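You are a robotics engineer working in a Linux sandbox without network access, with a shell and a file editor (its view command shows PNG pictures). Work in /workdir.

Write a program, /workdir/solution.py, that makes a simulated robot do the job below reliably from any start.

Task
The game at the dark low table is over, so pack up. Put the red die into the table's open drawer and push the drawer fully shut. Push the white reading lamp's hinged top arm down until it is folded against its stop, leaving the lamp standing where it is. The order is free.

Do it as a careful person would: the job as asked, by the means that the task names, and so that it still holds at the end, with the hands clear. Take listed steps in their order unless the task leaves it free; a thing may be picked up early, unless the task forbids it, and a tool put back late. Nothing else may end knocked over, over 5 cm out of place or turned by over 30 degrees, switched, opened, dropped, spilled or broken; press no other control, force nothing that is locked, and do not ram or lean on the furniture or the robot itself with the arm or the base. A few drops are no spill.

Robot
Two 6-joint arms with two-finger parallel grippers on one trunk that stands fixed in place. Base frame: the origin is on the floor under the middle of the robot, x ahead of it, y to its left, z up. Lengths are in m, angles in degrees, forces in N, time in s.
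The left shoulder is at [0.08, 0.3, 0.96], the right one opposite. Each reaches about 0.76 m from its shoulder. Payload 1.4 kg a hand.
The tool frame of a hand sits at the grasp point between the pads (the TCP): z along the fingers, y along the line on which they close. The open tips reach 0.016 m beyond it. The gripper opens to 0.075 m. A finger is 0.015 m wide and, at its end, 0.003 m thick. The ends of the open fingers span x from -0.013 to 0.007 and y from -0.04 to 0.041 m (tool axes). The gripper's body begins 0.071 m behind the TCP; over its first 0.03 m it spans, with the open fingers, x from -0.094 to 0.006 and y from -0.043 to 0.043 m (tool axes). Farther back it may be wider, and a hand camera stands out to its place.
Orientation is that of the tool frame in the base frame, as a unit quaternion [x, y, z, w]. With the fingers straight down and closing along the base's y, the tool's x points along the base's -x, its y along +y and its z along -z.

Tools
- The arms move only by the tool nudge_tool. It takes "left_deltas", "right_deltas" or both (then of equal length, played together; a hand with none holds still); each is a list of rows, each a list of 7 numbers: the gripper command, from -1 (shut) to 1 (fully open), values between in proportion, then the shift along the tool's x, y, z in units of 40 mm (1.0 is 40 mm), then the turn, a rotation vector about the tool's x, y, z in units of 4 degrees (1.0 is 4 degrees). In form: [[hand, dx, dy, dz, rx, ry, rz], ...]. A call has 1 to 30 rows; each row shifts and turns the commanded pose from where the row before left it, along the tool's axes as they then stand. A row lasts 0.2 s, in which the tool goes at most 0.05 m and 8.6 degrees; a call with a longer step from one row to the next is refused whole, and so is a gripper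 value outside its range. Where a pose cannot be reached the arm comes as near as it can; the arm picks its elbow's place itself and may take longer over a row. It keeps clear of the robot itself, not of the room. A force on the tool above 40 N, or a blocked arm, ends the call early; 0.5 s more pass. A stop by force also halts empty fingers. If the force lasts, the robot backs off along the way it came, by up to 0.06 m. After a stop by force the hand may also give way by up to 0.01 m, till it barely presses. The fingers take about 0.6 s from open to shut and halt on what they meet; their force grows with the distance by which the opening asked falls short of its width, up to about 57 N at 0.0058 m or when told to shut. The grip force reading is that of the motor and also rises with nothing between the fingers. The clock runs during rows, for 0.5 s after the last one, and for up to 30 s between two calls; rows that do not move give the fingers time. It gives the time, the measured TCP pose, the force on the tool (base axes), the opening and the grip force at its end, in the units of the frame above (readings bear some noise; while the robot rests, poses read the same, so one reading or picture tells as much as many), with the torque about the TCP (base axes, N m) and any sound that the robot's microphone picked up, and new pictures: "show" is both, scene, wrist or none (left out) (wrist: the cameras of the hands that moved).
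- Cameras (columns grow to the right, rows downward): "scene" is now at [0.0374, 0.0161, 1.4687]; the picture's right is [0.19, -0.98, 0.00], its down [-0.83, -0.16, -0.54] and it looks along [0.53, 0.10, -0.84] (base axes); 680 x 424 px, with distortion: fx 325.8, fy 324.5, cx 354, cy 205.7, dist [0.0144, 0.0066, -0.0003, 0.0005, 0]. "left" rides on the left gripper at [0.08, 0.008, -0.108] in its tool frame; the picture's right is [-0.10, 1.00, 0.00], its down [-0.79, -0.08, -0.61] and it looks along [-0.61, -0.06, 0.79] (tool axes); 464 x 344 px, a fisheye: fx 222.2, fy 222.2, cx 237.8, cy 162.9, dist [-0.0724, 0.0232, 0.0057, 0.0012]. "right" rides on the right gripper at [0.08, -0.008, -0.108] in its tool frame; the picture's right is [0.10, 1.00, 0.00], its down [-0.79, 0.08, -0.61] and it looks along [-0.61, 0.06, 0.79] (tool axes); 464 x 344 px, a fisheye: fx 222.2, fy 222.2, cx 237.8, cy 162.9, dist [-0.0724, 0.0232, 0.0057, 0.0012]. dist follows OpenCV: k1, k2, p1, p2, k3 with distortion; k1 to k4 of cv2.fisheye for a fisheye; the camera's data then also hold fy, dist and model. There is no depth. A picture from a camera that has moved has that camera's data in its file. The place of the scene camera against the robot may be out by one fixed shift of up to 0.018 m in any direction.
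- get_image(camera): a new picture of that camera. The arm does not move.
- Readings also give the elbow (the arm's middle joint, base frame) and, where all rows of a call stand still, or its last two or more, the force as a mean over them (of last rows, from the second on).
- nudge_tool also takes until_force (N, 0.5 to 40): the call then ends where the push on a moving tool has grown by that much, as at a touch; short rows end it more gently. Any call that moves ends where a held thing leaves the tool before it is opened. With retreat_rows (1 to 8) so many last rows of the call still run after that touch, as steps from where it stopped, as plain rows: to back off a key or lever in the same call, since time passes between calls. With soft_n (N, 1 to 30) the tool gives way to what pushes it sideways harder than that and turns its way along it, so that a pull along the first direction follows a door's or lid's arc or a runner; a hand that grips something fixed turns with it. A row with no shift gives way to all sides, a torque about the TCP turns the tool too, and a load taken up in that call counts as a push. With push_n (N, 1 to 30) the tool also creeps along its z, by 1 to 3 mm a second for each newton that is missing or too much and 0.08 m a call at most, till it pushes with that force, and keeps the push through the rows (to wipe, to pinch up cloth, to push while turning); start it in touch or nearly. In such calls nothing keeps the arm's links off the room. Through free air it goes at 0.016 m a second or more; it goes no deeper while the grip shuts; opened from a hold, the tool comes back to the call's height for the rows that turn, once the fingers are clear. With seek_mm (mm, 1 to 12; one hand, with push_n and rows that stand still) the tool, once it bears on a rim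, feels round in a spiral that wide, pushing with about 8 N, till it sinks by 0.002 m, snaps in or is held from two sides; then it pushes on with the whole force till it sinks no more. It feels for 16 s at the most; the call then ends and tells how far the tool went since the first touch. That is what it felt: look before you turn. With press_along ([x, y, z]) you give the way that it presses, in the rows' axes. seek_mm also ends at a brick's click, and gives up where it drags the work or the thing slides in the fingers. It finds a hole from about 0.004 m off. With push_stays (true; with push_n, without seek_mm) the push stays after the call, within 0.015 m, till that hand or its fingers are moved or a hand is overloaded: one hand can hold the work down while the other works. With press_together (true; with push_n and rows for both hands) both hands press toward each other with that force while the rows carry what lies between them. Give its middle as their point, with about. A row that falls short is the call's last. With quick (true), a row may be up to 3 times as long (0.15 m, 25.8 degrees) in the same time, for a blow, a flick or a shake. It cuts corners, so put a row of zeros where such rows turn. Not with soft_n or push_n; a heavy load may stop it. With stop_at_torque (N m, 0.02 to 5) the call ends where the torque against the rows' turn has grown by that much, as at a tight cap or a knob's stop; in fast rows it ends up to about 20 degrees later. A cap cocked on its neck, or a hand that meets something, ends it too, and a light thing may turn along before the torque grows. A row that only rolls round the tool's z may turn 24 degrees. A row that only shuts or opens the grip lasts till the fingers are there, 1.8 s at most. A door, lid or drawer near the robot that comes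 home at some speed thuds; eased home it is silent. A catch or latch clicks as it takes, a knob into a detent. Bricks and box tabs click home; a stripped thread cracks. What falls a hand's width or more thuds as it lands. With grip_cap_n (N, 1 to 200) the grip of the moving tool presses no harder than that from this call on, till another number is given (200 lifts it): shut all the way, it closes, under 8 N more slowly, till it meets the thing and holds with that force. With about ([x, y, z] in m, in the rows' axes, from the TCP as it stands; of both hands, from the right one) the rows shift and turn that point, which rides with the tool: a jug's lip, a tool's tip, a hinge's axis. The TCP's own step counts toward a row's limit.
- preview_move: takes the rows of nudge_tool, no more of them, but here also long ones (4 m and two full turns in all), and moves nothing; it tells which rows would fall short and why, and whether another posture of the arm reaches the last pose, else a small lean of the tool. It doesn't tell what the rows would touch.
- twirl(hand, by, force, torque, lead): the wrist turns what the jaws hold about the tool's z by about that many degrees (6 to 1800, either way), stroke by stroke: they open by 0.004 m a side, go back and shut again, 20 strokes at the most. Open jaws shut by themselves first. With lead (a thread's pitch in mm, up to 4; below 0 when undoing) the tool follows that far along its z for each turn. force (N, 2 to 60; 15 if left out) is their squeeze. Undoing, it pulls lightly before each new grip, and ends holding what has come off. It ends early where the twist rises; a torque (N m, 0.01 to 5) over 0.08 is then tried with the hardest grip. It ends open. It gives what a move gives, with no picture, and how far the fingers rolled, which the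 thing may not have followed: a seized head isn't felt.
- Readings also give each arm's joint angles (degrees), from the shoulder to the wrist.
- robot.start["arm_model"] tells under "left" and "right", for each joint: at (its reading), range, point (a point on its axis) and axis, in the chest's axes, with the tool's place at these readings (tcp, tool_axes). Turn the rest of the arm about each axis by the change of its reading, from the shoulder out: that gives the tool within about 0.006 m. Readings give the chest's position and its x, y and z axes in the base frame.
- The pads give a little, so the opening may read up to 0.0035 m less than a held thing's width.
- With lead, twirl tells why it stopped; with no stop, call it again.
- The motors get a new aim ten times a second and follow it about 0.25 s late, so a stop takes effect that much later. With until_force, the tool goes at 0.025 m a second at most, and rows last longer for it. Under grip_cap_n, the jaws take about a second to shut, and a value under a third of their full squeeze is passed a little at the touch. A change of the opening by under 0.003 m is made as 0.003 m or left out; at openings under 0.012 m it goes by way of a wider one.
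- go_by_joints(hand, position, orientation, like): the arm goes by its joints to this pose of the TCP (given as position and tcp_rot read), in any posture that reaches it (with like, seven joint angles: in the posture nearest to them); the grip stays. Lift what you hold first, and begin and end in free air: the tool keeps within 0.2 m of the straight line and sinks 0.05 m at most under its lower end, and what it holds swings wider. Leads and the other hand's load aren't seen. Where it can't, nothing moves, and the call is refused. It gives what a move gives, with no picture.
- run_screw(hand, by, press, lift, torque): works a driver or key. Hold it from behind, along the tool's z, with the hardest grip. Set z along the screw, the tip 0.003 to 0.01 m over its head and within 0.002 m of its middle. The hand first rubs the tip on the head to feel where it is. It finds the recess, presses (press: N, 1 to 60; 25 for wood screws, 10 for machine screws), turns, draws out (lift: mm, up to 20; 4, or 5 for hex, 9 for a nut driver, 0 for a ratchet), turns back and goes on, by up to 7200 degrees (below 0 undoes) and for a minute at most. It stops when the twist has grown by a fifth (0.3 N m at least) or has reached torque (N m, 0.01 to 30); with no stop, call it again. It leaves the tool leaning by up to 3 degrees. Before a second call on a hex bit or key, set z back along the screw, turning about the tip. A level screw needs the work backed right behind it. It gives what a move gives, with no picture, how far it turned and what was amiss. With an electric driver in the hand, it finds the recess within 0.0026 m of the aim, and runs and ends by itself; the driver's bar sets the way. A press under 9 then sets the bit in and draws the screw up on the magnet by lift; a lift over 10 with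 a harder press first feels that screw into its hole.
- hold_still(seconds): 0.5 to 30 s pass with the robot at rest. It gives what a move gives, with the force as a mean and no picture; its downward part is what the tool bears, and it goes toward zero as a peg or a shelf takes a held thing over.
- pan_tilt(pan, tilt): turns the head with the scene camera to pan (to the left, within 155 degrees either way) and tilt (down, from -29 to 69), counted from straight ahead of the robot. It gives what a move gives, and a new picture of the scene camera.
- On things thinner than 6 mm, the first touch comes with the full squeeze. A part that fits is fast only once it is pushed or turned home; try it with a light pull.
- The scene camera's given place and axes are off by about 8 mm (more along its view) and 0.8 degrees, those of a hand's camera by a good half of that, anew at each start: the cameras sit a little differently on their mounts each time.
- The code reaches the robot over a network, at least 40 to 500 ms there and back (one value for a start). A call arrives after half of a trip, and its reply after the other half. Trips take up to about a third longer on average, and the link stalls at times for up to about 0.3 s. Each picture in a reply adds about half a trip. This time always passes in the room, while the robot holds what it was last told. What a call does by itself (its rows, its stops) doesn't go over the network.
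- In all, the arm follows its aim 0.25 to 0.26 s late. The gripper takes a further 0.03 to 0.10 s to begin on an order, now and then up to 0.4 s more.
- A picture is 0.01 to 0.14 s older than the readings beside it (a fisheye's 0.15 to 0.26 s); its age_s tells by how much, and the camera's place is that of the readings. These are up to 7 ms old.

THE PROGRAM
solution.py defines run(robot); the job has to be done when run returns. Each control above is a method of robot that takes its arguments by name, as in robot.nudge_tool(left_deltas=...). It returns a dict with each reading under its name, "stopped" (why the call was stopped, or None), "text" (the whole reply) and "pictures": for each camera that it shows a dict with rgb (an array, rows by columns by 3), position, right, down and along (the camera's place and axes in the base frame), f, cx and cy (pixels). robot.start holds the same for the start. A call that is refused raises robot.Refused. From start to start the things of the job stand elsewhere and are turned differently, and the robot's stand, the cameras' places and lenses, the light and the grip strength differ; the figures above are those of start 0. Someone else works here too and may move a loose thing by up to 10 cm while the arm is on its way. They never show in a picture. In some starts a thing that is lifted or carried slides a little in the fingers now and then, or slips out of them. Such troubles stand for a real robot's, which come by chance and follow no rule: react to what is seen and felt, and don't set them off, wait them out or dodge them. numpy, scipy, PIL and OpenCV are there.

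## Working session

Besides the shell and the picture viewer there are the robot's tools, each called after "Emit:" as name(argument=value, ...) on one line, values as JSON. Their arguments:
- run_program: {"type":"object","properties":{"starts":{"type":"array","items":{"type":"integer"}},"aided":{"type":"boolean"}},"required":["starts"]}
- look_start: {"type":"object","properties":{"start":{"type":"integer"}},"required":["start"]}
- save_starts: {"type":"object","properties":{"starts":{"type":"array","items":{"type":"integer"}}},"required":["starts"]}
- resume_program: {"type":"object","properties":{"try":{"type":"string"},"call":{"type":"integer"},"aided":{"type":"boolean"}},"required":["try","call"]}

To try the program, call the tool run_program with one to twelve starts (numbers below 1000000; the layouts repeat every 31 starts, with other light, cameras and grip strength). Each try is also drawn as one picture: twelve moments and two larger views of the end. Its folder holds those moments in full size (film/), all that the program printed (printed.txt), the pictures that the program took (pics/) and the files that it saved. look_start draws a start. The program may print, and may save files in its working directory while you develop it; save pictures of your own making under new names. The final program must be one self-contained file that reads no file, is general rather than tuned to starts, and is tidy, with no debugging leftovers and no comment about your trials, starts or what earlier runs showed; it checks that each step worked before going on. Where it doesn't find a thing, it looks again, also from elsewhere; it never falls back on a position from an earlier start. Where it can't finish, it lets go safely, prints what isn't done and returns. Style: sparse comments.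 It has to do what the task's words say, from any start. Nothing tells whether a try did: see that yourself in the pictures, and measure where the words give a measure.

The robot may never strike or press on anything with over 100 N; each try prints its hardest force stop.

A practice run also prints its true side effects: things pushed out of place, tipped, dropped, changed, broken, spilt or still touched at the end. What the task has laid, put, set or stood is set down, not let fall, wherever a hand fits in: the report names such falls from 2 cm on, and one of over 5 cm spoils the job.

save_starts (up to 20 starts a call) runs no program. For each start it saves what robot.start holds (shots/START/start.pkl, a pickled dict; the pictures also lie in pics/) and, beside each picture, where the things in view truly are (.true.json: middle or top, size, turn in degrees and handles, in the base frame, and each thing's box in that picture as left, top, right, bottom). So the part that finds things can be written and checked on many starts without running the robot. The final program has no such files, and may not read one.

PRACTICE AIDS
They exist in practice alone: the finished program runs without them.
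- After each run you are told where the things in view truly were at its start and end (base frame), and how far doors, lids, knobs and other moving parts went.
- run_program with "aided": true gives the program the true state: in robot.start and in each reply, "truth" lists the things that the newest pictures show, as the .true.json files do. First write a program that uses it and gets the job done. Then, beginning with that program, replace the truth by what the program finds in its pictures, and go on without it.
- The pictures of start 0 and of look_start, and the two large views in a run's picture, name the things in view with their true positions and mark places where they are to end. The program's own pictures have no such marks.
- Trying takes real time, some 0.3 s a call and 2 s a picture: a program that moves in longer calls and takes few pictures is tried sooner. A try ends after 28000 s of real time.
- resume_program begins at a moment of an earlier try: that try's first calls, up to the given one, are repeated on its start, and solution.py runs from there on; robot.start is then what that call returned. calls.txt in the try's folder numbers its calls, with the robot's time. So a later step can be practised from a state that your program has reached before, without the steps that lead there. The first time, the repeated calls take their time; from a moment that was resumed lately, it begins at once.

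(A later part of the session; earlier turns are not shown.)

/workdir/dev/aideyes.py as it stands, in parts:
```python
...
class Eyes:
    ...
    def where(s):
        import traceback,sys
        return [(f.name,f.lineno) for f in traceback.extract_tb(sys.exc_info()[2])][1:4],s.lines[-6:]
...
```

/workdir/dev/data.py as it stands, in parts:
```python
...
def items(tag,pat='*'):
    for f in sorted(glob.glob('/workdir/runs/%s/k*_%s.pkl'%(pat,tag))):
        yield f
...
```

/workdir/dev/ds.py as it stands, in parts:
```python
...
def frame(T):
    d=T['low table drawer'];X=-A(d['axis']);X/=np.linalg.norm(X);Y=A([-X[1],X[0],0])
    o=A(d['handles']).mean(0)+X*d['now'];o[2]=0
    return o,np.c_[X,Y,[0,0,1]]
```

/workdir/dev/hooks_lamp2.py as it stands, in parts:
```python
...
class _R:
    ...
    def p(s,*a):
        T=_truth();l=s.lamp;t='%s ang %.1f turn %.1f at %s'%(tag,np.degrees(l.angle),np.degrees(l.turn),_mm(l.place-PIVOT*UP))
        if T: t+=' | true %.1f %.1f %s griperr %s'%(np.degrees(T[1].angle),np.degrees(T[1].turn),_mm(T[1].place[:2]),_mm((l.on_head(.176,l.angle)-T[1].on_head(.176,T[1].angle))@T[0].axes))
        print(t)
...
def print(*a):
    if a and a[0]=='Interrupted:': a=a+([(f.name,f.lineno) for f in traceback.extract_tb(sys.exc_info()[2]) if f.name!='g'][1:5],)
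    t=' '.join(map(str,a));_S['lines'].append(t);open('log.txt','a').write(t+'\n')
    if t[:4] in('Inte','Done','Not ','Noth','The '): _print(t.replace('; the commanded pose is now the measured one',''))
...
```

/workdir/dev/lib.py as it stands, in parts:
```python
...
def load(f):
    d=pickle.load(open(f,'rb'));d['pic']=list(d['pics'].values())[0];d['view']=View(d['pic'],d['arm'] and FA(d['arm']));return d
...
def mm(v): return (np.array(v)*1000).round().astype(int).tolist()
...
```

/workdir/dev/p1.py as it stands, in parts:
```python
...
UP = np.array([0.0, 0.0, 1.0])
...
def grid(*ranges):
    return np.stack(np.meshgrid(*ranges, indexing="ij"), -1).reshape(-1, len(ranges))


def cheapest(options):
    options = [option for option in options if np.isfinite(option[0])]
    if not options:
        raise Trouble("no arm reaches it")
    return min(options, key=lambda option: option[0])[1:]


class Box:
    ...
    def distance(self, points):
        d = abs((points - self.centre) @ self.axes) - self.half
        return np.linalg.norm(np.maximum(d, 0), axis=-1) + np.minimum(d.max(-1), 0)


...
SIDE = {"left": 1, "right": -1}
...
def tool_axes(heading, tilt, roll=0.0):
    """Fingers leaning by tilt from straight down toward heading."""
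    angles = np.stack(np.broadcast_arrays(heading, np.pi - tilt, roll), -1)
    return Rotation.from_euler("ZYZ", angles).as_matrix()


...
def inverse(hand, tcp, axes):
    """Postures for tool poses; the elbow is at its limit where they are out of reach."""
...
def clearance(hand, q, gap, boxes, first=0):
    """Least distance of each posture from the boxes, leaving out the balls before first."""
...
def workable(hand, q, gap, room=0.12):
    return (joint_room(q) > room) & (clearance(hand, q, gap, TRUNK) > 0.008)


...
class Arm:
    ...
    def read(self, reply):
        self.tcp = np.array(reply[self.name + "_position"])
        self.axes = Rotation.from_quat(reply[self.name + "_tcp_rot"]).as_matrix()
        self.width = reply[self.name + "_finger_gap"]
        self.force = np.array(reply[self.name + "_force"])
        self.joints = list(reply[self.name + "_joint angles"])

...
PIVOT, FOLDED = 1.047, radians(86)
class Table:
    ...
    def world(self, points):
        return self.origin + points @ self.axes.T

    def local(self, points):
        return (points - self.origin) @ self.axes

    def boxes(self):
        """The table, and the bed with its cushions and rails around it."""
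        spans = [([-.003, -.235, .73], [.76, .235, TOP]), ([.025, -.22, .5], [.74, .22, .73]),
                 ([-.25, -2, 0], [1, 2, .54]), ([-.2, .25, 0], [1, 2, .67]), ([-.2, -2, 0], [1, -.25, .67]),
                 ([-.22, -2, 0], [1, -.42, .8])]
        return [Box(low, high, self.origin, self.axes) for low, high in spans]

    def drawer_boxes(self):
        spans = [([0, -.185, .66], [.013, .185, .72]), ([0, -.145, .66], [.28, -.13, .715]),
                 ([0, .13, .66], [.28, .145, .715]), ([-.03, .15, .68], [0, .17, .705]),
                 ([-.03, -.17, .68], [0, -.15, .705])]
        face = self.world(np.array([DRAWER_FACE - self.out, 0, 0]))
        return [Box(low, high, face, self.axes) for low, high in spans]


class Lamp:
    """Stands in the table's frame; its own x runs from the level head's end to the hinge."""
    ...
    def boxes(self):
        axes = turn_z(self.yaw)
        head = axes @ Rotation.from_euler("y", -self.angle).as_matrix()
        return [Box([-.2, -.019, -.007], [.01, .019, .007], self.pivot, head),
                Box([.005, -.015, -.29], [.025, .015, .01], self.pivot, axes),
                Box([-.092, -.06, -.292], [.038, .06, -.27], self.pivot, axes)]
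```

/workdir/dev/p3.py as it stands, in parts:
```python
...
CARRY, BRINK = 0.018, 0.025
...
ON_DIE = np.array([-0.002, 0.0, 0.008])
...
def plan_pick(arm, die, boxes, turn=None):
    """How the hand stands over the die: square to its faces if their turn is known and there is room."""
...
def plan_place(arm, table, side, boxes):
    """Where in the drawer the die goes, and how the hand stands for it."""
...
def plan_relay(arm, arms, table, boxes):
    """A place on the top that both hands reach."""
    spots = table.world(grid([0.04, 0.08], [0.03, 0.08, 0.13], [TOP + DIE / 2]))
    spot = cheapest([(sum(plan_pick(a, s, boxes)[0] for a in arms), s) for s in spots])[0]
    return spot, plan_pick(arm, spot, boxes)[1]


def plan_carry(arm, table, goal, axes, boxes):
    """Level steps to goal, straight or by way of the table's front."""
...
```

Emit:
run_program(starts=[3,8,10,15,18,22], aided=true)

```text
start 3: the program ran to its end; ended at 351 s after 213 calls; force stops 0; side effects: none; picture: runs/046_start3/film.png
truly, at the start (base frame, m): dice middle [0.566, 0.064, 0.763], turned 168.0 degrees; inside of the low table drawer top [0.553, 0.055, 0.673], turned -45.0 degrees; low table drawer middle [0.53, 0.032, 0.683], slid to 0.12 (shut 0.0, open 0.22); reading lamp head middle [0.651, 0.012, 1.047], turned to -0.0 degrees (shut -86.0, open 0.0); coaster middle [0.475, 0.062, 0.676], turned -45.0 degrees; reading lamp key middle [0.645, 0.052, 0.776], slid to -0.0 (shut 0.0, open 0.001); reading lamp middle [0.693, 0.054, 0.905], turned -45.0 degrees; low table middle [0.778, 0.28, 0.632], turned -45.0 degrees
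truly, at the end (base frame, m): dice middle [0.521, -0.043, 0.681], turned -141.0 degrees; low table drawer middle [0.53, 0.032, 0.683], slid to 0.12 (shut 0.0, open 0.22); reading lamp head middle [0.709, 0.07, 0.962], turned to -86.0 degrees (shut -86.0, open 0.0)
truly, parts that move: low table drawer slides from 0 (shut) to 220 (open) mm: 120 at the start, 120 to 120 on the way, 120 at the end; reading lamp head turns from -86 (shut) to 0 (open) degrees: -0 at the start, -86 to -0 on the way, -86 at the end; reading lamp key slides from 0 (shut) to 1 (open) mm: -0 at the start, -0 to -0 on the way, -0 at the end
The test put it at [ 0.17  -0.018  0.763]
Done [-0.03141547 -0.052       0.681     ]

start 8: the program ran to its end; ended at 247 s after 183 calls; force stops 0; side effects: none; picture: runs/046_start8/film.png
truly, at the start (base frame, m): dice middle [0.585, -0.058, 0.763], turned -155.0 degrees; low table drawer middle [0.497, -0.152, 0.683], slid to 0.12 (shut 0.0, open 0.22); reading lamp head middle [0.569, -0.252, 1.047], turned to -0.0 degrees (shut -86.0, open 0.0); reading lamp key middle [0.592, -0.219, 0.776], slid to -0.0 (shut 0.0, open 0.001); coaster middle [0.48, -0.092, 0.676], turned -90.0 degrees; reading lamp middle [0.628, -0.252, 0.905], turned -90.0 degrees
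truly, at the end (base frame, m): dice middle [0.465, -0.194, 0.681], turned 179.0 degrees; low table drawer middle [0.503, -0.152, 0.683], slid to 0.1142 (shut 0.0, open 0.22); reading lamp head middle [0.648, -0.252, 0.962], turned to -86.0 degrees (shut -86.0, open 0.0)
truly, parts that move: low table drawer slides from 0 (shut) to 220 (open) mm: 120 at the start, 114.2 to 120 on the way, 114.2 at the end; reading lamp head turns from -86 (shut) to 0 (open) degrees: -0 at the start, -86 to -0 on the way, -86 at the end; reading lamp key slides from 0 (shut) to 1 (open) mm: -0 at the start, -0 to -0 on the way, -0 at the end
The test put it at [ 0.075 -0.09   0.763]
Done [-0.0062494 -0.044      0.681    ]

start 10: the program ran to its end; ended at 315 s after 209 calls; force stops 0; side effects: none; picture: runs/046_start10/film.png
truly, at the start (base frame, m): dice middle [0.52, -0.023, 0.763], turned -70.0 degrees; inside of the low table drawer top [0.55, -0.058, 0.673], turned -135.0 degrees; low table drawer middle [0.527, -0.035, 0.683], slid to 0.12 (shut 0.0, open 0.22); reading lamp head middle [0.507, -0.156, 1.047], turned to -0.0 degrees (shut -86.0, open 0.0); reading lamp middle [0.549, -0.198, 0.905], turned -135.0 degrees; reading lamp key middle [0.547, -0.15, 0.776], slid to -0.0 (shut 0.0, open 0.001); coaster middle [0.557, 0.02, 0.676], turned -135.0 degrees; bolster middle [0.535, -0.52, 0.582]; low table middle [0.775, -0.283, 0.632], turned -135.0 degrees
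truly, at the end (base frame, m): dice middle [0.463, -0.031, 0.681], turned -136.0 degrees; inside of the low table drawer top [0.55, -0.058, 0.673], turned -135.0 degrees; low table drawer middle [0.527, -0.035, 0.683], slid to 0.12 (shut 0.0, open 0.22); reading lamp head middle [0.563, -0.212, 0.962], turned to -86.0 degrees (shut -86.0, open 0.0)
truly, parts that move: low table drawer slides from 0 (shut) to 220 (open) mm: 120 at the start, 120 to 120 on the way, 120 at the end; reading lamp head turns from -86 (shut) to 0 (open) degrees: -0 at the start, -86 to -0 on the way, -86 at the end; reading lamp key slides from 0 (shut) to 1 (open) mm: -0 at the start, -0 to -0 on the way, -0 at the end
Interrupted: test the die is not where it was [('pick', 1113), ('sight_die', 758)]
The test put it at [ 0.075 -0.09   0.763]
Done [-0.02194169 -0.04        0.681     ]

start 15: the program ran to its end; ended at 302 s after 228 calls; force stops 0; side effects: none; picture: runs/046_start15/film.png
truly, at the start (base frame, m): dice middle [0.597, -0.229, 0.763], turned 130.0 degrees; inside of the low table drawer top [0.479, -0.199, 0.673], turned -135.0 degrees; low table drawer middle [0.456, -0.176, 0.683], slid to 0.12 (shut 0.0, open 0.22); reading lamp head middle [0.436, -0.298, 1.047], turned to -0.0 degrees (shut -86.0, open 0.0); reading lamp middle [0.478, -0.34, 0.905], turned -135.0 degrees; bolster middle [0.464, -0.661, 0.582]; reading lamp key middle [0.476, -0.291, 0.776], slid to -0.0 (shut 0.0, open 0.001)
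truly, at the end (base frame, m): dice middle [0.396, -0.174, 0.681], turned 46.0 degrees; low table drawer middle [0.456, -0.176, 0.683], slid to 0.1198 (shut 0.0, open 0.22); reading lamp head middle [0.494, -0.355, 0.962], turned to -86.0 degrees (shut -86.0, open 0.0); reading lamp middle [0.48, -0.341, 0.905], turned -134.0 degrees; reading lamp key middle [0.477, -0.292, 0.776], slid to -0.0 (shut 0.0, open 0.001)
truly, parts that move: low table drawer slides from 0 (shut) to 220 (open) mm: 120 at the start, 119.8 to 120 on the way, 119.8 at the end; reading lamp head turns from -86 (shut) to 0 (open) degrees: -0 at the start, -86 to -0 on the way, -86 at the end; reading lamp key slides from 0 (shut) to 1 (open) mm: -0 at the start, -0 to -0 on the way, -0 at the end
The test put it at [0.27  0.05  0.763]
Interrupted: the die is not where it was [('put_die', 1093), ('pick', 1111), ('sight_die', 758)]
Done [-0.01867341 -0.04        0.681     ]

start 18: the program ran to its end; ended at 309 s after 197 calls; force stops 0; side effects: none; picture: runs/046_start18/film.png
truly, at the start (base frame, m): dice middle [0.441, 0.185, 0.763], turned 50.0 degrees; inside of the low table drawer top [0.553, -0.016, 0.673], turned -45.0 degrees; low table drawer middle [0.53, -0.039, 0.683], slid to 0.12 (shut 0.0, open 0.22); reading lamp head middle [0.651, -0.059, 1.047], turned to -0.0 degrees (shut -86.0, open 0.0); coaster middle [0.475, -0.008, 0.676], turned -45.0 degrees; reading lamp key middle [0.645, -0.019, 0.776], slid to -0.0 (shut 0.0, open 0.001); cushion middle [0.472, 0.559, 0.564]; low table middle [0.778, 0.21, 0.632], turned -45.0 degrees; reading lamp middle [0.693, -0.017, 0.905], turned -45.0 degrees
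truly, at the end (base frame, m): dice middle [0.5, -0.095, 0.681], turned 117.0 degrees; inside of the low table drawer top [0.553, -0.016, 0.673], turned -45.0 degrees; low table drawer middle [0.53, -0.039, 0.683], slid to 0.1199 (shut 0.0, open 0.22); reading lamp head middle [0.708, -0.003, 0.962], turned to -86.0 degrees (shut -86.0, open 0.0)
truly, parts that move: low table drawer slides from 0 (shut) to 220 (open) mm: 120 at the start, 119.9 to 120 on the way, 119.9 at the end; reading lamp head turns from -86 (shut) to 0 (open) degrees: -0 at the start, -86 to -0 on the way, -86 at the end; reading lamp key slides from 0 (shut) to 1 (open) mm: -0 at the start, -0 to -0 on the way, -0 at the end
The test put it at [ 0.17  -0.018  0.763]
Done [-0.03577493 -0.02        0.681     ]

start 22: the program ran to its end; ended at 334 s after 266 calls; force stops 0; side effects: none; picture: runs/046_start22/film.png
truly, at the start (base frame, m): dice middle [0.619, -0.047, 0.763], turned -79.0 degrees; low table drawer middle [0.6, -0.18, 0.683], slid to 0.12 (shut 0.0, open 0.22); reading lamp head middle [0.722, -0.2, 1.047], turned to -0.0 degrees (shut -86.0, open 0.0); coaster middle [0.546, -0.15, 0.676], turned -45.0 degrees; reading lamp key middle [0.716, -0.16, 0.776], slid to -0.0 (shut 0.0, open 0.001); cushion middle [0.543, 0.417, 0.564]; reading lamp middle [0.764, -0.158, 0.905], turned -45.0 degrees
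truly, at the end (base frame, m): dice middle [0.6, -0.238, 0.681], turned -47.0 degrees; inside of the low table drawer top [0.624, -0.157, 0.673], turned -45.0 degrees; low table drawer middle [0.6, -0.18, 0.683], slid to 0.12 (shut 0.0, open 0.22); reading lamp head middle [0.779, -0.141, 0.962], turned to -85.1 degrees (shut -86.0, open 0.0)
truly, parts that move: low table drawer slides from 0 (shut) to 220 (open) mm: 120 at the start, 120 to 120 on the way, 120 at the end; reading lamp head turns from -86 (shut) to 0 (open) degrees: -0 at the start, -85.1 to -0 on the way, -85.1 at the end; reading lamp key slides from 0 (shut) to 1 (open) mm: -0 at the start, -0 to -0 on the way, -0 at the end
Interrupted: test the die is not where it was [('pick', 1113), ('sight_die', 758)]
The test put it at [ 0.075 -0.09   0.763]
Interrupted: no arm reaches it [('put_die', 1087), ('cheapest', 34)]
Interrupted: no arm reaches it [('put_die', 1087), ('cheapest', 34)]
Interrupted: no arm reaches it [('put_die', 1087), ('cheapest', 34)]
Interrupted: no arm reaches it [('put_die', 1087), ('cheapest', 34)]
Done [-0.01458597 -0.044       0.681     ]
```

```bash
cd /workdir/runs; sed -n 1087p 046_start22/solution.py; cut -c1-120 046_start22/log.txt | tail -32; echo; grep -E "^(table|die| grip)" 046_start8/log.txt | tail -9; grep sink 046_start8/trace.txt | tail -12 | cut -c1-40,170-260
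```

```text
        arm = cheapest((costs[a] if direct else picks[a], a) for a in self.arms)[0]
die [135, 80, 763] ('err', [2, -1, 0]) 
table [579, -195] out 121 ('err', [1, 4, 0], 'yaw 0.4', 120) home False
die [133, 74, 760] ('err', [0, -2, -3]) ('tcp', [2, 7, 74])
die [135, 73, 758] ('err', [2, -3, -5]) ('tcp', [-2, -1, 76])
Interrupted: test the die is not where it was [('pick', 1113), ('sight_die', 758)]
die [50, 92, 763] ('err', [2, 3, 0]) 
table [580, -196] out 121 ('err', [1, 4, 0], 'yaw 0.4', 120) home False
die [46, 88, 761] ('err', [-2, -1, -2]) ('tcp', [3, 3, 72])
die [47, 86, 760] ('err', [-1, -4, -3]) ('tcp', [-2, 4, 67])
die [48, 86, 761] ('err', [0, -3, -2]) ('tcp', [-2, 0, 26])
die [50, 87, 761] ('err', [2, -2, -2]) ('tcp', [1, -2, 4])
 grip right 15
The test put it at [ 0.075 -0.09   0.763]
die [85, -92, 763] ('err', [5, -2, 0]) 
Interrupted: no arm reaches it [('put_die', 1087), ('cheapest', 34)]
die [85, -92, 763] ('err', [5, -2, 0]) 
Interrupted: no arm reaches it [('put_die', 1087), ('cheapest', 34)]
die [85, -92, 763] ('err', [5, -2, 0]) 
Interrupted: no arm reaches it [('put_die', 1087), ('cheapest', 34)]
die [85, -92, 763] ('err', [5, -2, 0]) 
Interrupted: no arm reaches it [('put_die', 1087), ('cheapest', 34)]
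die [80, -92, 763] ('err', [0, -2, 0]) 
table [580, -195] out 121 ('err', [2, 5, 0], 'yaw 0.4', 120) home False
die [77, -95, 760] ('err', [-2, -5, -3]) ('tcp', [4, 3, 71])
die [84, -95, 757] ('err', [5, -5, -6]) ('tcp', [-6, 0, 78])
die [83, -93, 756] ('err', [3, -2, -7]) ('tcp', [0, -4, 33])
die [84, -92, 755] ('err', [4, -2, -8]) ('tcp', [4, -4, 9])
die [81, -92, 755] ('err', [1, -1, -8]) ('tcp', [5, -2, 9])
die [80, -92, 755] ('err', [1, -1, -8]) ('tcp', [3, 1, 9])
 grip right 15
die [-15, -44, 681] ('err', [2, 1, 0]) 
Done [-0.01458597 -0.044       0.681     ]

 grip right 15
die [75, -96, 763] ('err', [3, -6, 0]) 
table [471, -156] out 120 ('err', [1, -4, 0], 'yaw 0.4', 120) home False
die [69, -93, 761] ('err', [-3, -3, -2]) ('tcp', [8, -3, 71])
die [70, -91, 759] ('err', [-2, -1, -4]) ('tcp', [-1, -3, 75])
die [71, -90, 760] ('err', [-1, 0, -3]) ('tcp', [-2, 0, 27])
die [72, -91, 761] ('err', [0, -1, -2]) ('tcp', [-2, 2, 1])
 grip right 15
die [-6, -44, 681] ('err', [0, -6, 0]) 
right sink n21 err [1, -1, -6] rot [-0.1got [-0.1, -0.0, 0.2, -0.3, 0.0, -0.1] -> [2, 0, -5] F [-6.0, -1.0, 4.0]
right sink n21 err [0, 0, -6] rot [-0.1,[0.2, -0.4, -0.9, 0.8, -0.2, 0.0] -> [0, -1, -6] F [-2.0, -0.0, 4.0]
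right sink n22 err [0, -1, -20] rot [-0. got [0.3, -1.9, 3.7, -9.6, -0.7, -0.5] -> [-3, -1, -8] F [0.0, -1.0, 4.0]
right sink n22 err [-3, -1, -20] rot [-00.4] got [0.0, -3.7, 1.5, -5.3, -0.1, -0.2] -> [1, 0, 0] F [1.0, 0.0, 2.0]
right sink n22 err [1, 0, -20] rot [-0.43] got [0.1, -4.4, 0.6, -5.4, -0.0, -0.3] -> [2, 0, 0] F [-0.0, -1.0, 4.0]
right sink n22 err [2, 0, -20] rot [-0.30.2] got [0.2, -5.1, -0.2, -5.6, -0.5, -0.3] -> [0, 0, 1] F [0.0, -1.0, 2.0]
right sink n22 err [0, 0, -15] rot [0.0, got [-0.1, -3.4, -0.3, -2.6, 0.1, 0.0] -> [3, 1, 1] F [-2.0, -1.0, 3.0]
right sink n22 err [3, 1, -6] rot [0.1, ] got [0.1, -1.7, -1.0, -0.6, -0.0, -0.1] -> [0, 0, 0] F [-1.0, -1.0, 3.0]
right sink n22 err [0, 0, -6] rot [0.2, .0] got [0.0, -1.5, -0.5, -1.0, -0.1, 0.1] -> [0, 0, 0] F [-2.0, -1.0, 3.0]
right sink n22 err [0, 0, -6] rot [0.1, .0] got [0.1, -0.8, -0.1, -1.6, -0.2, -0.1] -> [-3, -1, -4] F [-2.0, -2.0, 6.0]
right sink n22 err [0, 0, -6] rot [0.0, ] got [0.1, -0.7, -0.2, -1.2, -0.4, 0.1] -> [-3, 0, -5] F [-6.0, -2.0, 10.0]
right sink n22 err [0, 0, -6] rot [0.0,  got [-0.0, -0.6, -0.9, -0.5, -0.6, -0.2] -> [-6, 0, -6] F [-7.0, -1.0, 13.0]
```

```bash
cd /workdir/dev; cat ds.py | head -30; cat h10.py; ls ../shots/3 ../shots/3/pics
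```

```text
from lib0 import *
import json
def load(i):
    s=pickle.load(open(f'/workdir/shots/{i}/start.pkl','rb'));T={}
    for c in ['scene','left','right']:
        for t in json.load(open(f'/workdir/shots/{i}/pics/000_{c}.true.json'))['things']: T.setdefault(t['name'],t)
    return s,T
def frame(T):
    d=T['low table drawer'];X=-A(d['axis']);X/=np.linalg.norm(X);Y=A([-X[1],X[0],0])
    o=A(d['handles']).mean(0)+X*d['now'];o[2]=0
    return o,np.c_[X,Y,[0,0,1]]
from vis import *
import sys
exec(open('p3.py').read())
import ds
P={}
for i in range(31):
    s,T=ds.load(i);o,R=ds.frame(T);P.setdefault(tuple((o[:2]*40).round())+(round(np.arctan2(R[1,0],R[0,0])*8),),(i,o,np.arctan2(R[1,0],R[0,0])))
print([(i,mm(o[:2]),round(np.degrees(y))) for i,o,y in P.values()])
class A:
    def __init__(s,n): s.name=n
arms=[A('left'),A('right')];rng=np.random.default_rng(0)
for i,o,yaw in P.values():
    t=Table(o[0],o[1],yaw,.12);l=Lamp(t,dict(lamp_x=.184,lamp_y=-.1,lamp_turn=0,angle=FOLDED));room=t.boxes()+t.drawer_boxes()+l.boxes();res={};mis=[]
    pl={(a,side):plan_place(a,t,side,room) for a in arms for side in (-1,1)}
    for n in range(30):
        die=t.world(np.array([rng.uniform(.015,.24),rng.uniform(-.01,.22),.763]));side=rng.choice([-1,1]);turn=rng.uniform(0,1.57)
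        picks={a:plan_pick(a,die,l.boxes())[0] for a in arms};costs={a:picks[a]+pl[a,side][0] for a in arms};direct=np.isfinite(min(costs.values()))
        try:
            arm=cheapest((costs[a] if direct else picks[a],a) for a in arms)[0]
        except Trouble: res.setdefault('nopick',[]).append(mm(t.local(die)[:2]));continue
        try:
            spot,axes=pl[arm,side][1:] if direct else plan_relay(arm,arms,t,l.boxes())
            ax=plan_pick(arm,die,l.boxes(),turn)[1];mis.append(abs((np.degrees(np.arctan2(ax[1,1],ax[0,1])-turn)+45)%90-45))
            arm.axes=ax;arm.tcp=die+CARRY*UP-ax@ON_DIE
            x,y,z=t.local(spot);edge=t.world(np.array([max(x,.025),y,.763+CARRY]))-axes@ON_DIE
            plan_carry(arm,t,edge,axes,l.boxes());k='ok' if direct else 'relay';res[k]=res.get(k,0)+1
        except Trouble: res.setdefault('nocarry',[]).append(mm(t.local(die)[:2]))
    print(i,res,'mis',np.quantile(mis,[.5,.9]).round())
../shots/3:
pics
start.pkl

../shots/3/pics:
000_left.json
000_left.png
000_left.true.json
000_right.json
000_right.png
000_right.true.json
000_scene.json
000_scene.png
000_scene.true.json
```

```bash
cd /workdir/dev; cat > i5.py <<'E'
import ds
exec(open('lib.py').read())
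class A:
    def __init__(s,n): s.name=n
arms=[A('left'),A('right')];rng=np.random.default_rng(0);tot={}
for i in range(31):
    s,T=ds.load(i);o,R=ds.frame(T)
    if 'dice' not in T: print(i,'no die');continue
    t=Table(o[0],o[1],np.arctan2(R[1,0],R[0,0]),.12);d0=t.local(np.array(T['dice']['centre']))
    l=Lamp(t,dict(lamp_x=.184,lamp_y=-.1,lamp_turn=0,angle=FOLDED));room=t.boxes()+t.drawer_boxes()+l.boxes();res={}
    pl={a:plan_place(a,t,-1,room) for a in arms};n=0
    while n<24:
        a=rng.uniform(0,6.283);p=d0+rng.uniform(.05,.1)*np.array([np.cos(a),np.sin(a),0])
        if p[0]<.01 or abs(p[1])>.225 or l.boxes()[2].distance(t.world(p))<.012: continue
        n+=1;die=t.world(p);turn=rng.uniform(0,1.57)
        picks={a:plan_pick(a,die,l.boxes())[0] for a in arms};costs={a:picks[a]+pl[a][0] for a in arms};direct=np.isfinite(min(costs.values()))
        try: arm=cheapest((costs[a] if direct else picks[a],a) for a in arms)[0]
        except Trouble: res.setdefault('nopick',[]).append(mm(p[:2]));continue
        try:
            spot,axes=pl[arm][1:] if direct else plan_relay(arm,arms,t,l.boxes())
            ax=plan_pick(arm,die,l.boxes(),turn)[1];arm.axes=ax;arm.tcp=die+CARRY*UP-ax@ON_DIE
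            x,y,z=t.local(spot);edge=t.world(np.array([max(x,.025),y,.763+CARRY]))-axes@ON_DIE
            plan_carry(arm,t,edge,axes,l.boxes());res.setdefault('ok' if direct else 'relay',[]).append(0)
        except Trouble: res.setdefault('nocarry',[]).append(mm(p[:2]))
    for k in res: tot[k]=tot.get(k,0)+len(res[k])
    if 'nopick' in res or 'nocarry' in res: print(i,mm(o[:2]),round(np.degrees(t.yaw)),mm(d0[:2]),{k:v for k,v in res.items() if k[:2]=='no'})
print(tot)
E
time python3 i5.py
```

```text
6 [579, -157] -45 [88, 84] {'nopick': [[102, 150], [68, 178], [124, 123], [49, 170], [174, 87], [150, 139], [117, 149], [140, 132], [142, 152], [29, 159], [73, 180], [112, 141]]}
14 [579, -157] -45 [30, 123] {'nopick': [[79, 171], [82, 124], [32, 175], [36, 181], [89, 192], [49, 192], [82, 174], [122, 105], [119, 143], [29, 222], [86, 172], [84, 122], [18, 192]]}
17 [508, -16] -45 [39, 166] {'nopick': [[127, 210], [124, 128], [127, 170], [105, 180], [114, 182], [84, 204], [84, 207], [119, 158], [135, 184], [108, 207], [72, 215]]}
20 [508, -16] -45 [13, 126] {'nopick': [[109, 146], [102, 161], [99, 176]]}
22 [582, -199] 45 [134, 81] {'nopick': [[194, 33]]}
27 [508, -228] -45 [163, 16] {'nopick': [[229, -13], [224, -25]]}
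28 [437, -87] -45 [136, 164] {'nopick': [[202, 224], [167, 212]]}
{'ok': 662, 'relay': 38, 'nopick': 44}
real	1m14.164s
user	1m11.910s
sys	0m1.779s
```

```bash
cd /workdir/dev; cat > i6.py <<'E'
exec(open('lib.py').read())
C={(579,-157,-45):[[102,150],[68,178],[124,123],[49,170],[174,87],[150,139],[117,149],[140,132],[142,152],[29,159],[73,180],[112,141],[79,171],[82,124],[32,175],[36,181],[89,192],[49,192],[82,174],[122,105],[119,143],[29,222],[86,172],[84,122],[18,192]],
(508,-16,-45):[[127,210],[124,128],[127,170],[105,180],[114,182],[84,204],[84,207],[119,158],[135,184],[108,207],[72,215],[109,146],[102,161],[99,176]],(582,-199,45):[[194,33]],(508,-228,-45):[[229,-13],[224,-25]],(437,-87,-45):[[202,224],[167,212]]}
if __name__=='__main__':
 for (x,y,yaw),ps in C.items():
  t=Table(x/1e3,y/1e3,radians(yaw),.12);l=Lamp(t,dict(lamp_x=.184,lamp_y=-.1,lamp_turn=0,angle=FOLDED));room=t.boxes()+t.drawer_boxes()
  for p in ps:
    die=t.world(np.r_[np.array(p)/1e3,.763]);out=[]
    r=min(np.hypot(die[0]-.06,die[1]-s*.3) for s in (1,-1))
    for rolls in ([0],[0,-15,15,-30,30],[-45,45]):
      best=None
      for name in SIDE:
        toward=np.arctan2(die[1]-.3*SIDE[name],die[0]-.06)
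        aside,tilt,roll=grid(radians(np.arange(-60,61,10)),radians(np.arange(30,80,2)),radians(rolls)).T
        ax=tool_axes(toward+aside,tilt,roll);q=inverse(name,die-ax@ON_DIE,ax)
        c=clearance(name,q,.04,room,6);ok=workable(name,q,.05,.07)&(c>.003)&(clearance(name,q,.05,l.boxes())>.004)
        if ok.any():
            i=np.where(ok,tilt+abs(roll)+.2*abs(aside),9).argmin();best='%s a%.0f t%.0f r%.0f b%.0f c%.0f'%(name[0],*np.degrees([aside[i],tilt[i],roll[i],q[i,2]]),1000*c[i])
      out.append(best)
    print(x,p,'r %.0f'%(1000*r),out)
E
python3 i6.py | sort -k5 -n
```

```text
508 [224, -25] r 598 [None, 'r a-30 t30 r-30 b16 c25', 'r a-20 t30 r-45 b30 c21']
508 [229, -13] r 609 [None, 'r a-30 t32 r-15 b15 c28', 'r a-20 t30 r-45 b19 c21']
508 [72, 215] r 685 ['l a0 t48 r0 b20 c30', 'l a0 t48 r0 b20 c30', 'l a-10 t44 r45 b17 c15']
579 [84, 122] r 686 ['r a0 t48 r0 b19 c5', 'r a0 t48 r0 b19 c5', 'r a-10 t44 r45 b16 c15']
579 [82, 124] r 687 ['r a0 t48 r0 b18 c5', 'r a0 t48 r0 b18 c5', 'r a-10 t44 r45 b15 c15']
582 [194, 33] r 688 ['r a0 t48 r0 b17 c5', 'r a0 t48 r0 b17 c5', 'r a-10 t44 r45 b13 c15']
508 [124, 128] r 689 ['r a0 t48 r0 b15 c5', 'r a0 t48 r0 b15 c5', 'r a-10 t44 r45 b11 c15']
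437 [167, 212] r 690 ['r a0 t48 r0 b13 c5', 'r a0 t48 r0 b13 c5', 'r a0 t46 r-45 b14 c13']
508 [102, 161] r 691 ['l a0 t48 r0 b11 c25', 'r a-20 t56 r30 b18 c4', 'r a-10 t52 r45 b14 c8']
508 [84, 204] r 691 ['l a0 t50 r0 b21 c30', 'l a0 t50 r0 b21 c30', 'l a0 t46 r-45 b11 c13']
508 [109, 146] r 692 ['l a0 t50 r0 b20 c17', 'r a0 t50 r-30 b11 c9', 'r a0 t50 r-45 b18 c10']
579 [122, 105] r 692 [None, 'r a0 t48 r-15 b10 c7', 'r a0 t46 r-45 b10 c13']
508 [84, 207] r 693 ['l a0 t50 r0 b19 c30', 'l a0 t50 r0 b19 c30', 'l a-10 t46 r45 b16 c13']
579 [29, 159] r 693 ['r a0 t50 r0 b19 c18', 'r a0 t50 r0 b19 c18', 'r a-10 t46 r45 b16 c13']
508 [99, 176] r 694 ['l a0 t50 r0 b18 c24', 'l a0 t50 r0 b18 c24', 'l a-10 t46 r45 b15 c13']
508 [105, 180] r 701 ['l a0 t52 r0 b17 c16', 'l a0 t52 r0 b17 c16', 'l a0 t50 r-45 b18 c10']
508 [119, 158] r 706 ['l a0 t54 r0 b19 c3', 'l a0 t54 r0 b19 c3', 'r a0 t54 r-45 b13 c6']
579 [124, 123] r 708 [None, 'r a-10 t52 r30 b13 c4', 'r a-10 t50 r45 b11 c10']
579 [174, 87] r 708 [None, 'r a-10 t52 r30 b13 c3', 'r a-10 t50 r45 b11 c10']
579 [32, 175] r 709 ['r a0 t54 r0 b14 c10', 'r a0 t54 r0 b14 c10', 'r a0 t52 r-45 b15 c11']
508 [114, 182] r 710 ['l a0 t54 r0 b12 c6', 'l a0 t54 r0 b12 c6', 'l a0 t52 r-45 b13 c8']
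579 [49, 170] r 712 ['r a-10 t56 r0 b15 c18', 'r a-10 t56 r0 b15 c18', 'r a-10 t52 r45 b16 c8']
508 [108, 207] r 714 ['l a0 t56 r0 b15 c8', 'l a0 t56 r0 b15 c8', 'l a-10 t52 r45 b11 c8']
437 [202, 224] r 716 [None, None, 'r a0 t54 r-45 b12 c6']
579 [36, 181] r 716 ['r a0 t56 r0 b12 c5', 'r a0 t56 r0 b12 c5', 'r a0 t54 r-45 b12 c8']
508 [127, 170] r 717 [None, 'l a0 t56 r30 b14 c7', 'l a-10 t54 r45 b16 c6']
579 [112, 141] r 717 [None, 'r a-30 t64 r15 b14 c8', 'r a-10 t54 r45 b17 c6']
579 [102, 150] r 719 ['r a-30 t70 r0 b16 c5', 'r a-30 t70 r0 b16 c5', 'r a-10 t54 r45 b12 c6']
579 [18, 192] r 719 ['r a0 t58 r0 b17 c18', 'r a0 t58 r0 b17 c18', 'r a-10 t54 r45 b14 c6']
579 [119, 143] r 722 [None, 'r a-30 t64 r30 b17 c4', 'r a-10 t56 r45 b17 c4']
579 [140, 132] r 724 [None, None, 'r a-10 t56 r45 b13 c4']
579 [117, 149] r 726 [None, None, None]
579 [79, 171] r 726 ['r a-20 t66 r0 b17 c10', 'r a-20 t66 r0 b17 c10', None]
579 [68, 178] r 727 ['r a-20 t66 r0 b15 c19', 'r a-20 t66 r0 b15 c19', None]
508 [135, 184] r 730 [None, None, None]
579 [82, 174] r 730 ['r a-20 t68 r0 b16 c6', 'r a-20 t68 r0 b16 c6', None]
579 [86, 172] r 730 ['r a-20 t72 r0 b24 c4', 'r a-20 t72 r0 b24 c4', None]
579 [49, 192] r 731 ['r a-10 t64 r0 b16 c15', 'r a-10 t64 r0 b16 c15', None]
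579 [73, 180] r 731 ['r a-20 t68 r0 b14 c14', 'r a-20 t68 r0 b14 c14', None]
508 [127, 210] r 733 [None, None, None]
579 [150, 139] r 736 [None, None, None]
579 [142, 152] r 742 [None, None, None]
579 [89, 192] r 749 [None, None, None]
579 [29, 222] r 750 ['r a0 t72 r0 b12 c7', 'r a0 t72 r0 b12 c7', None]
```

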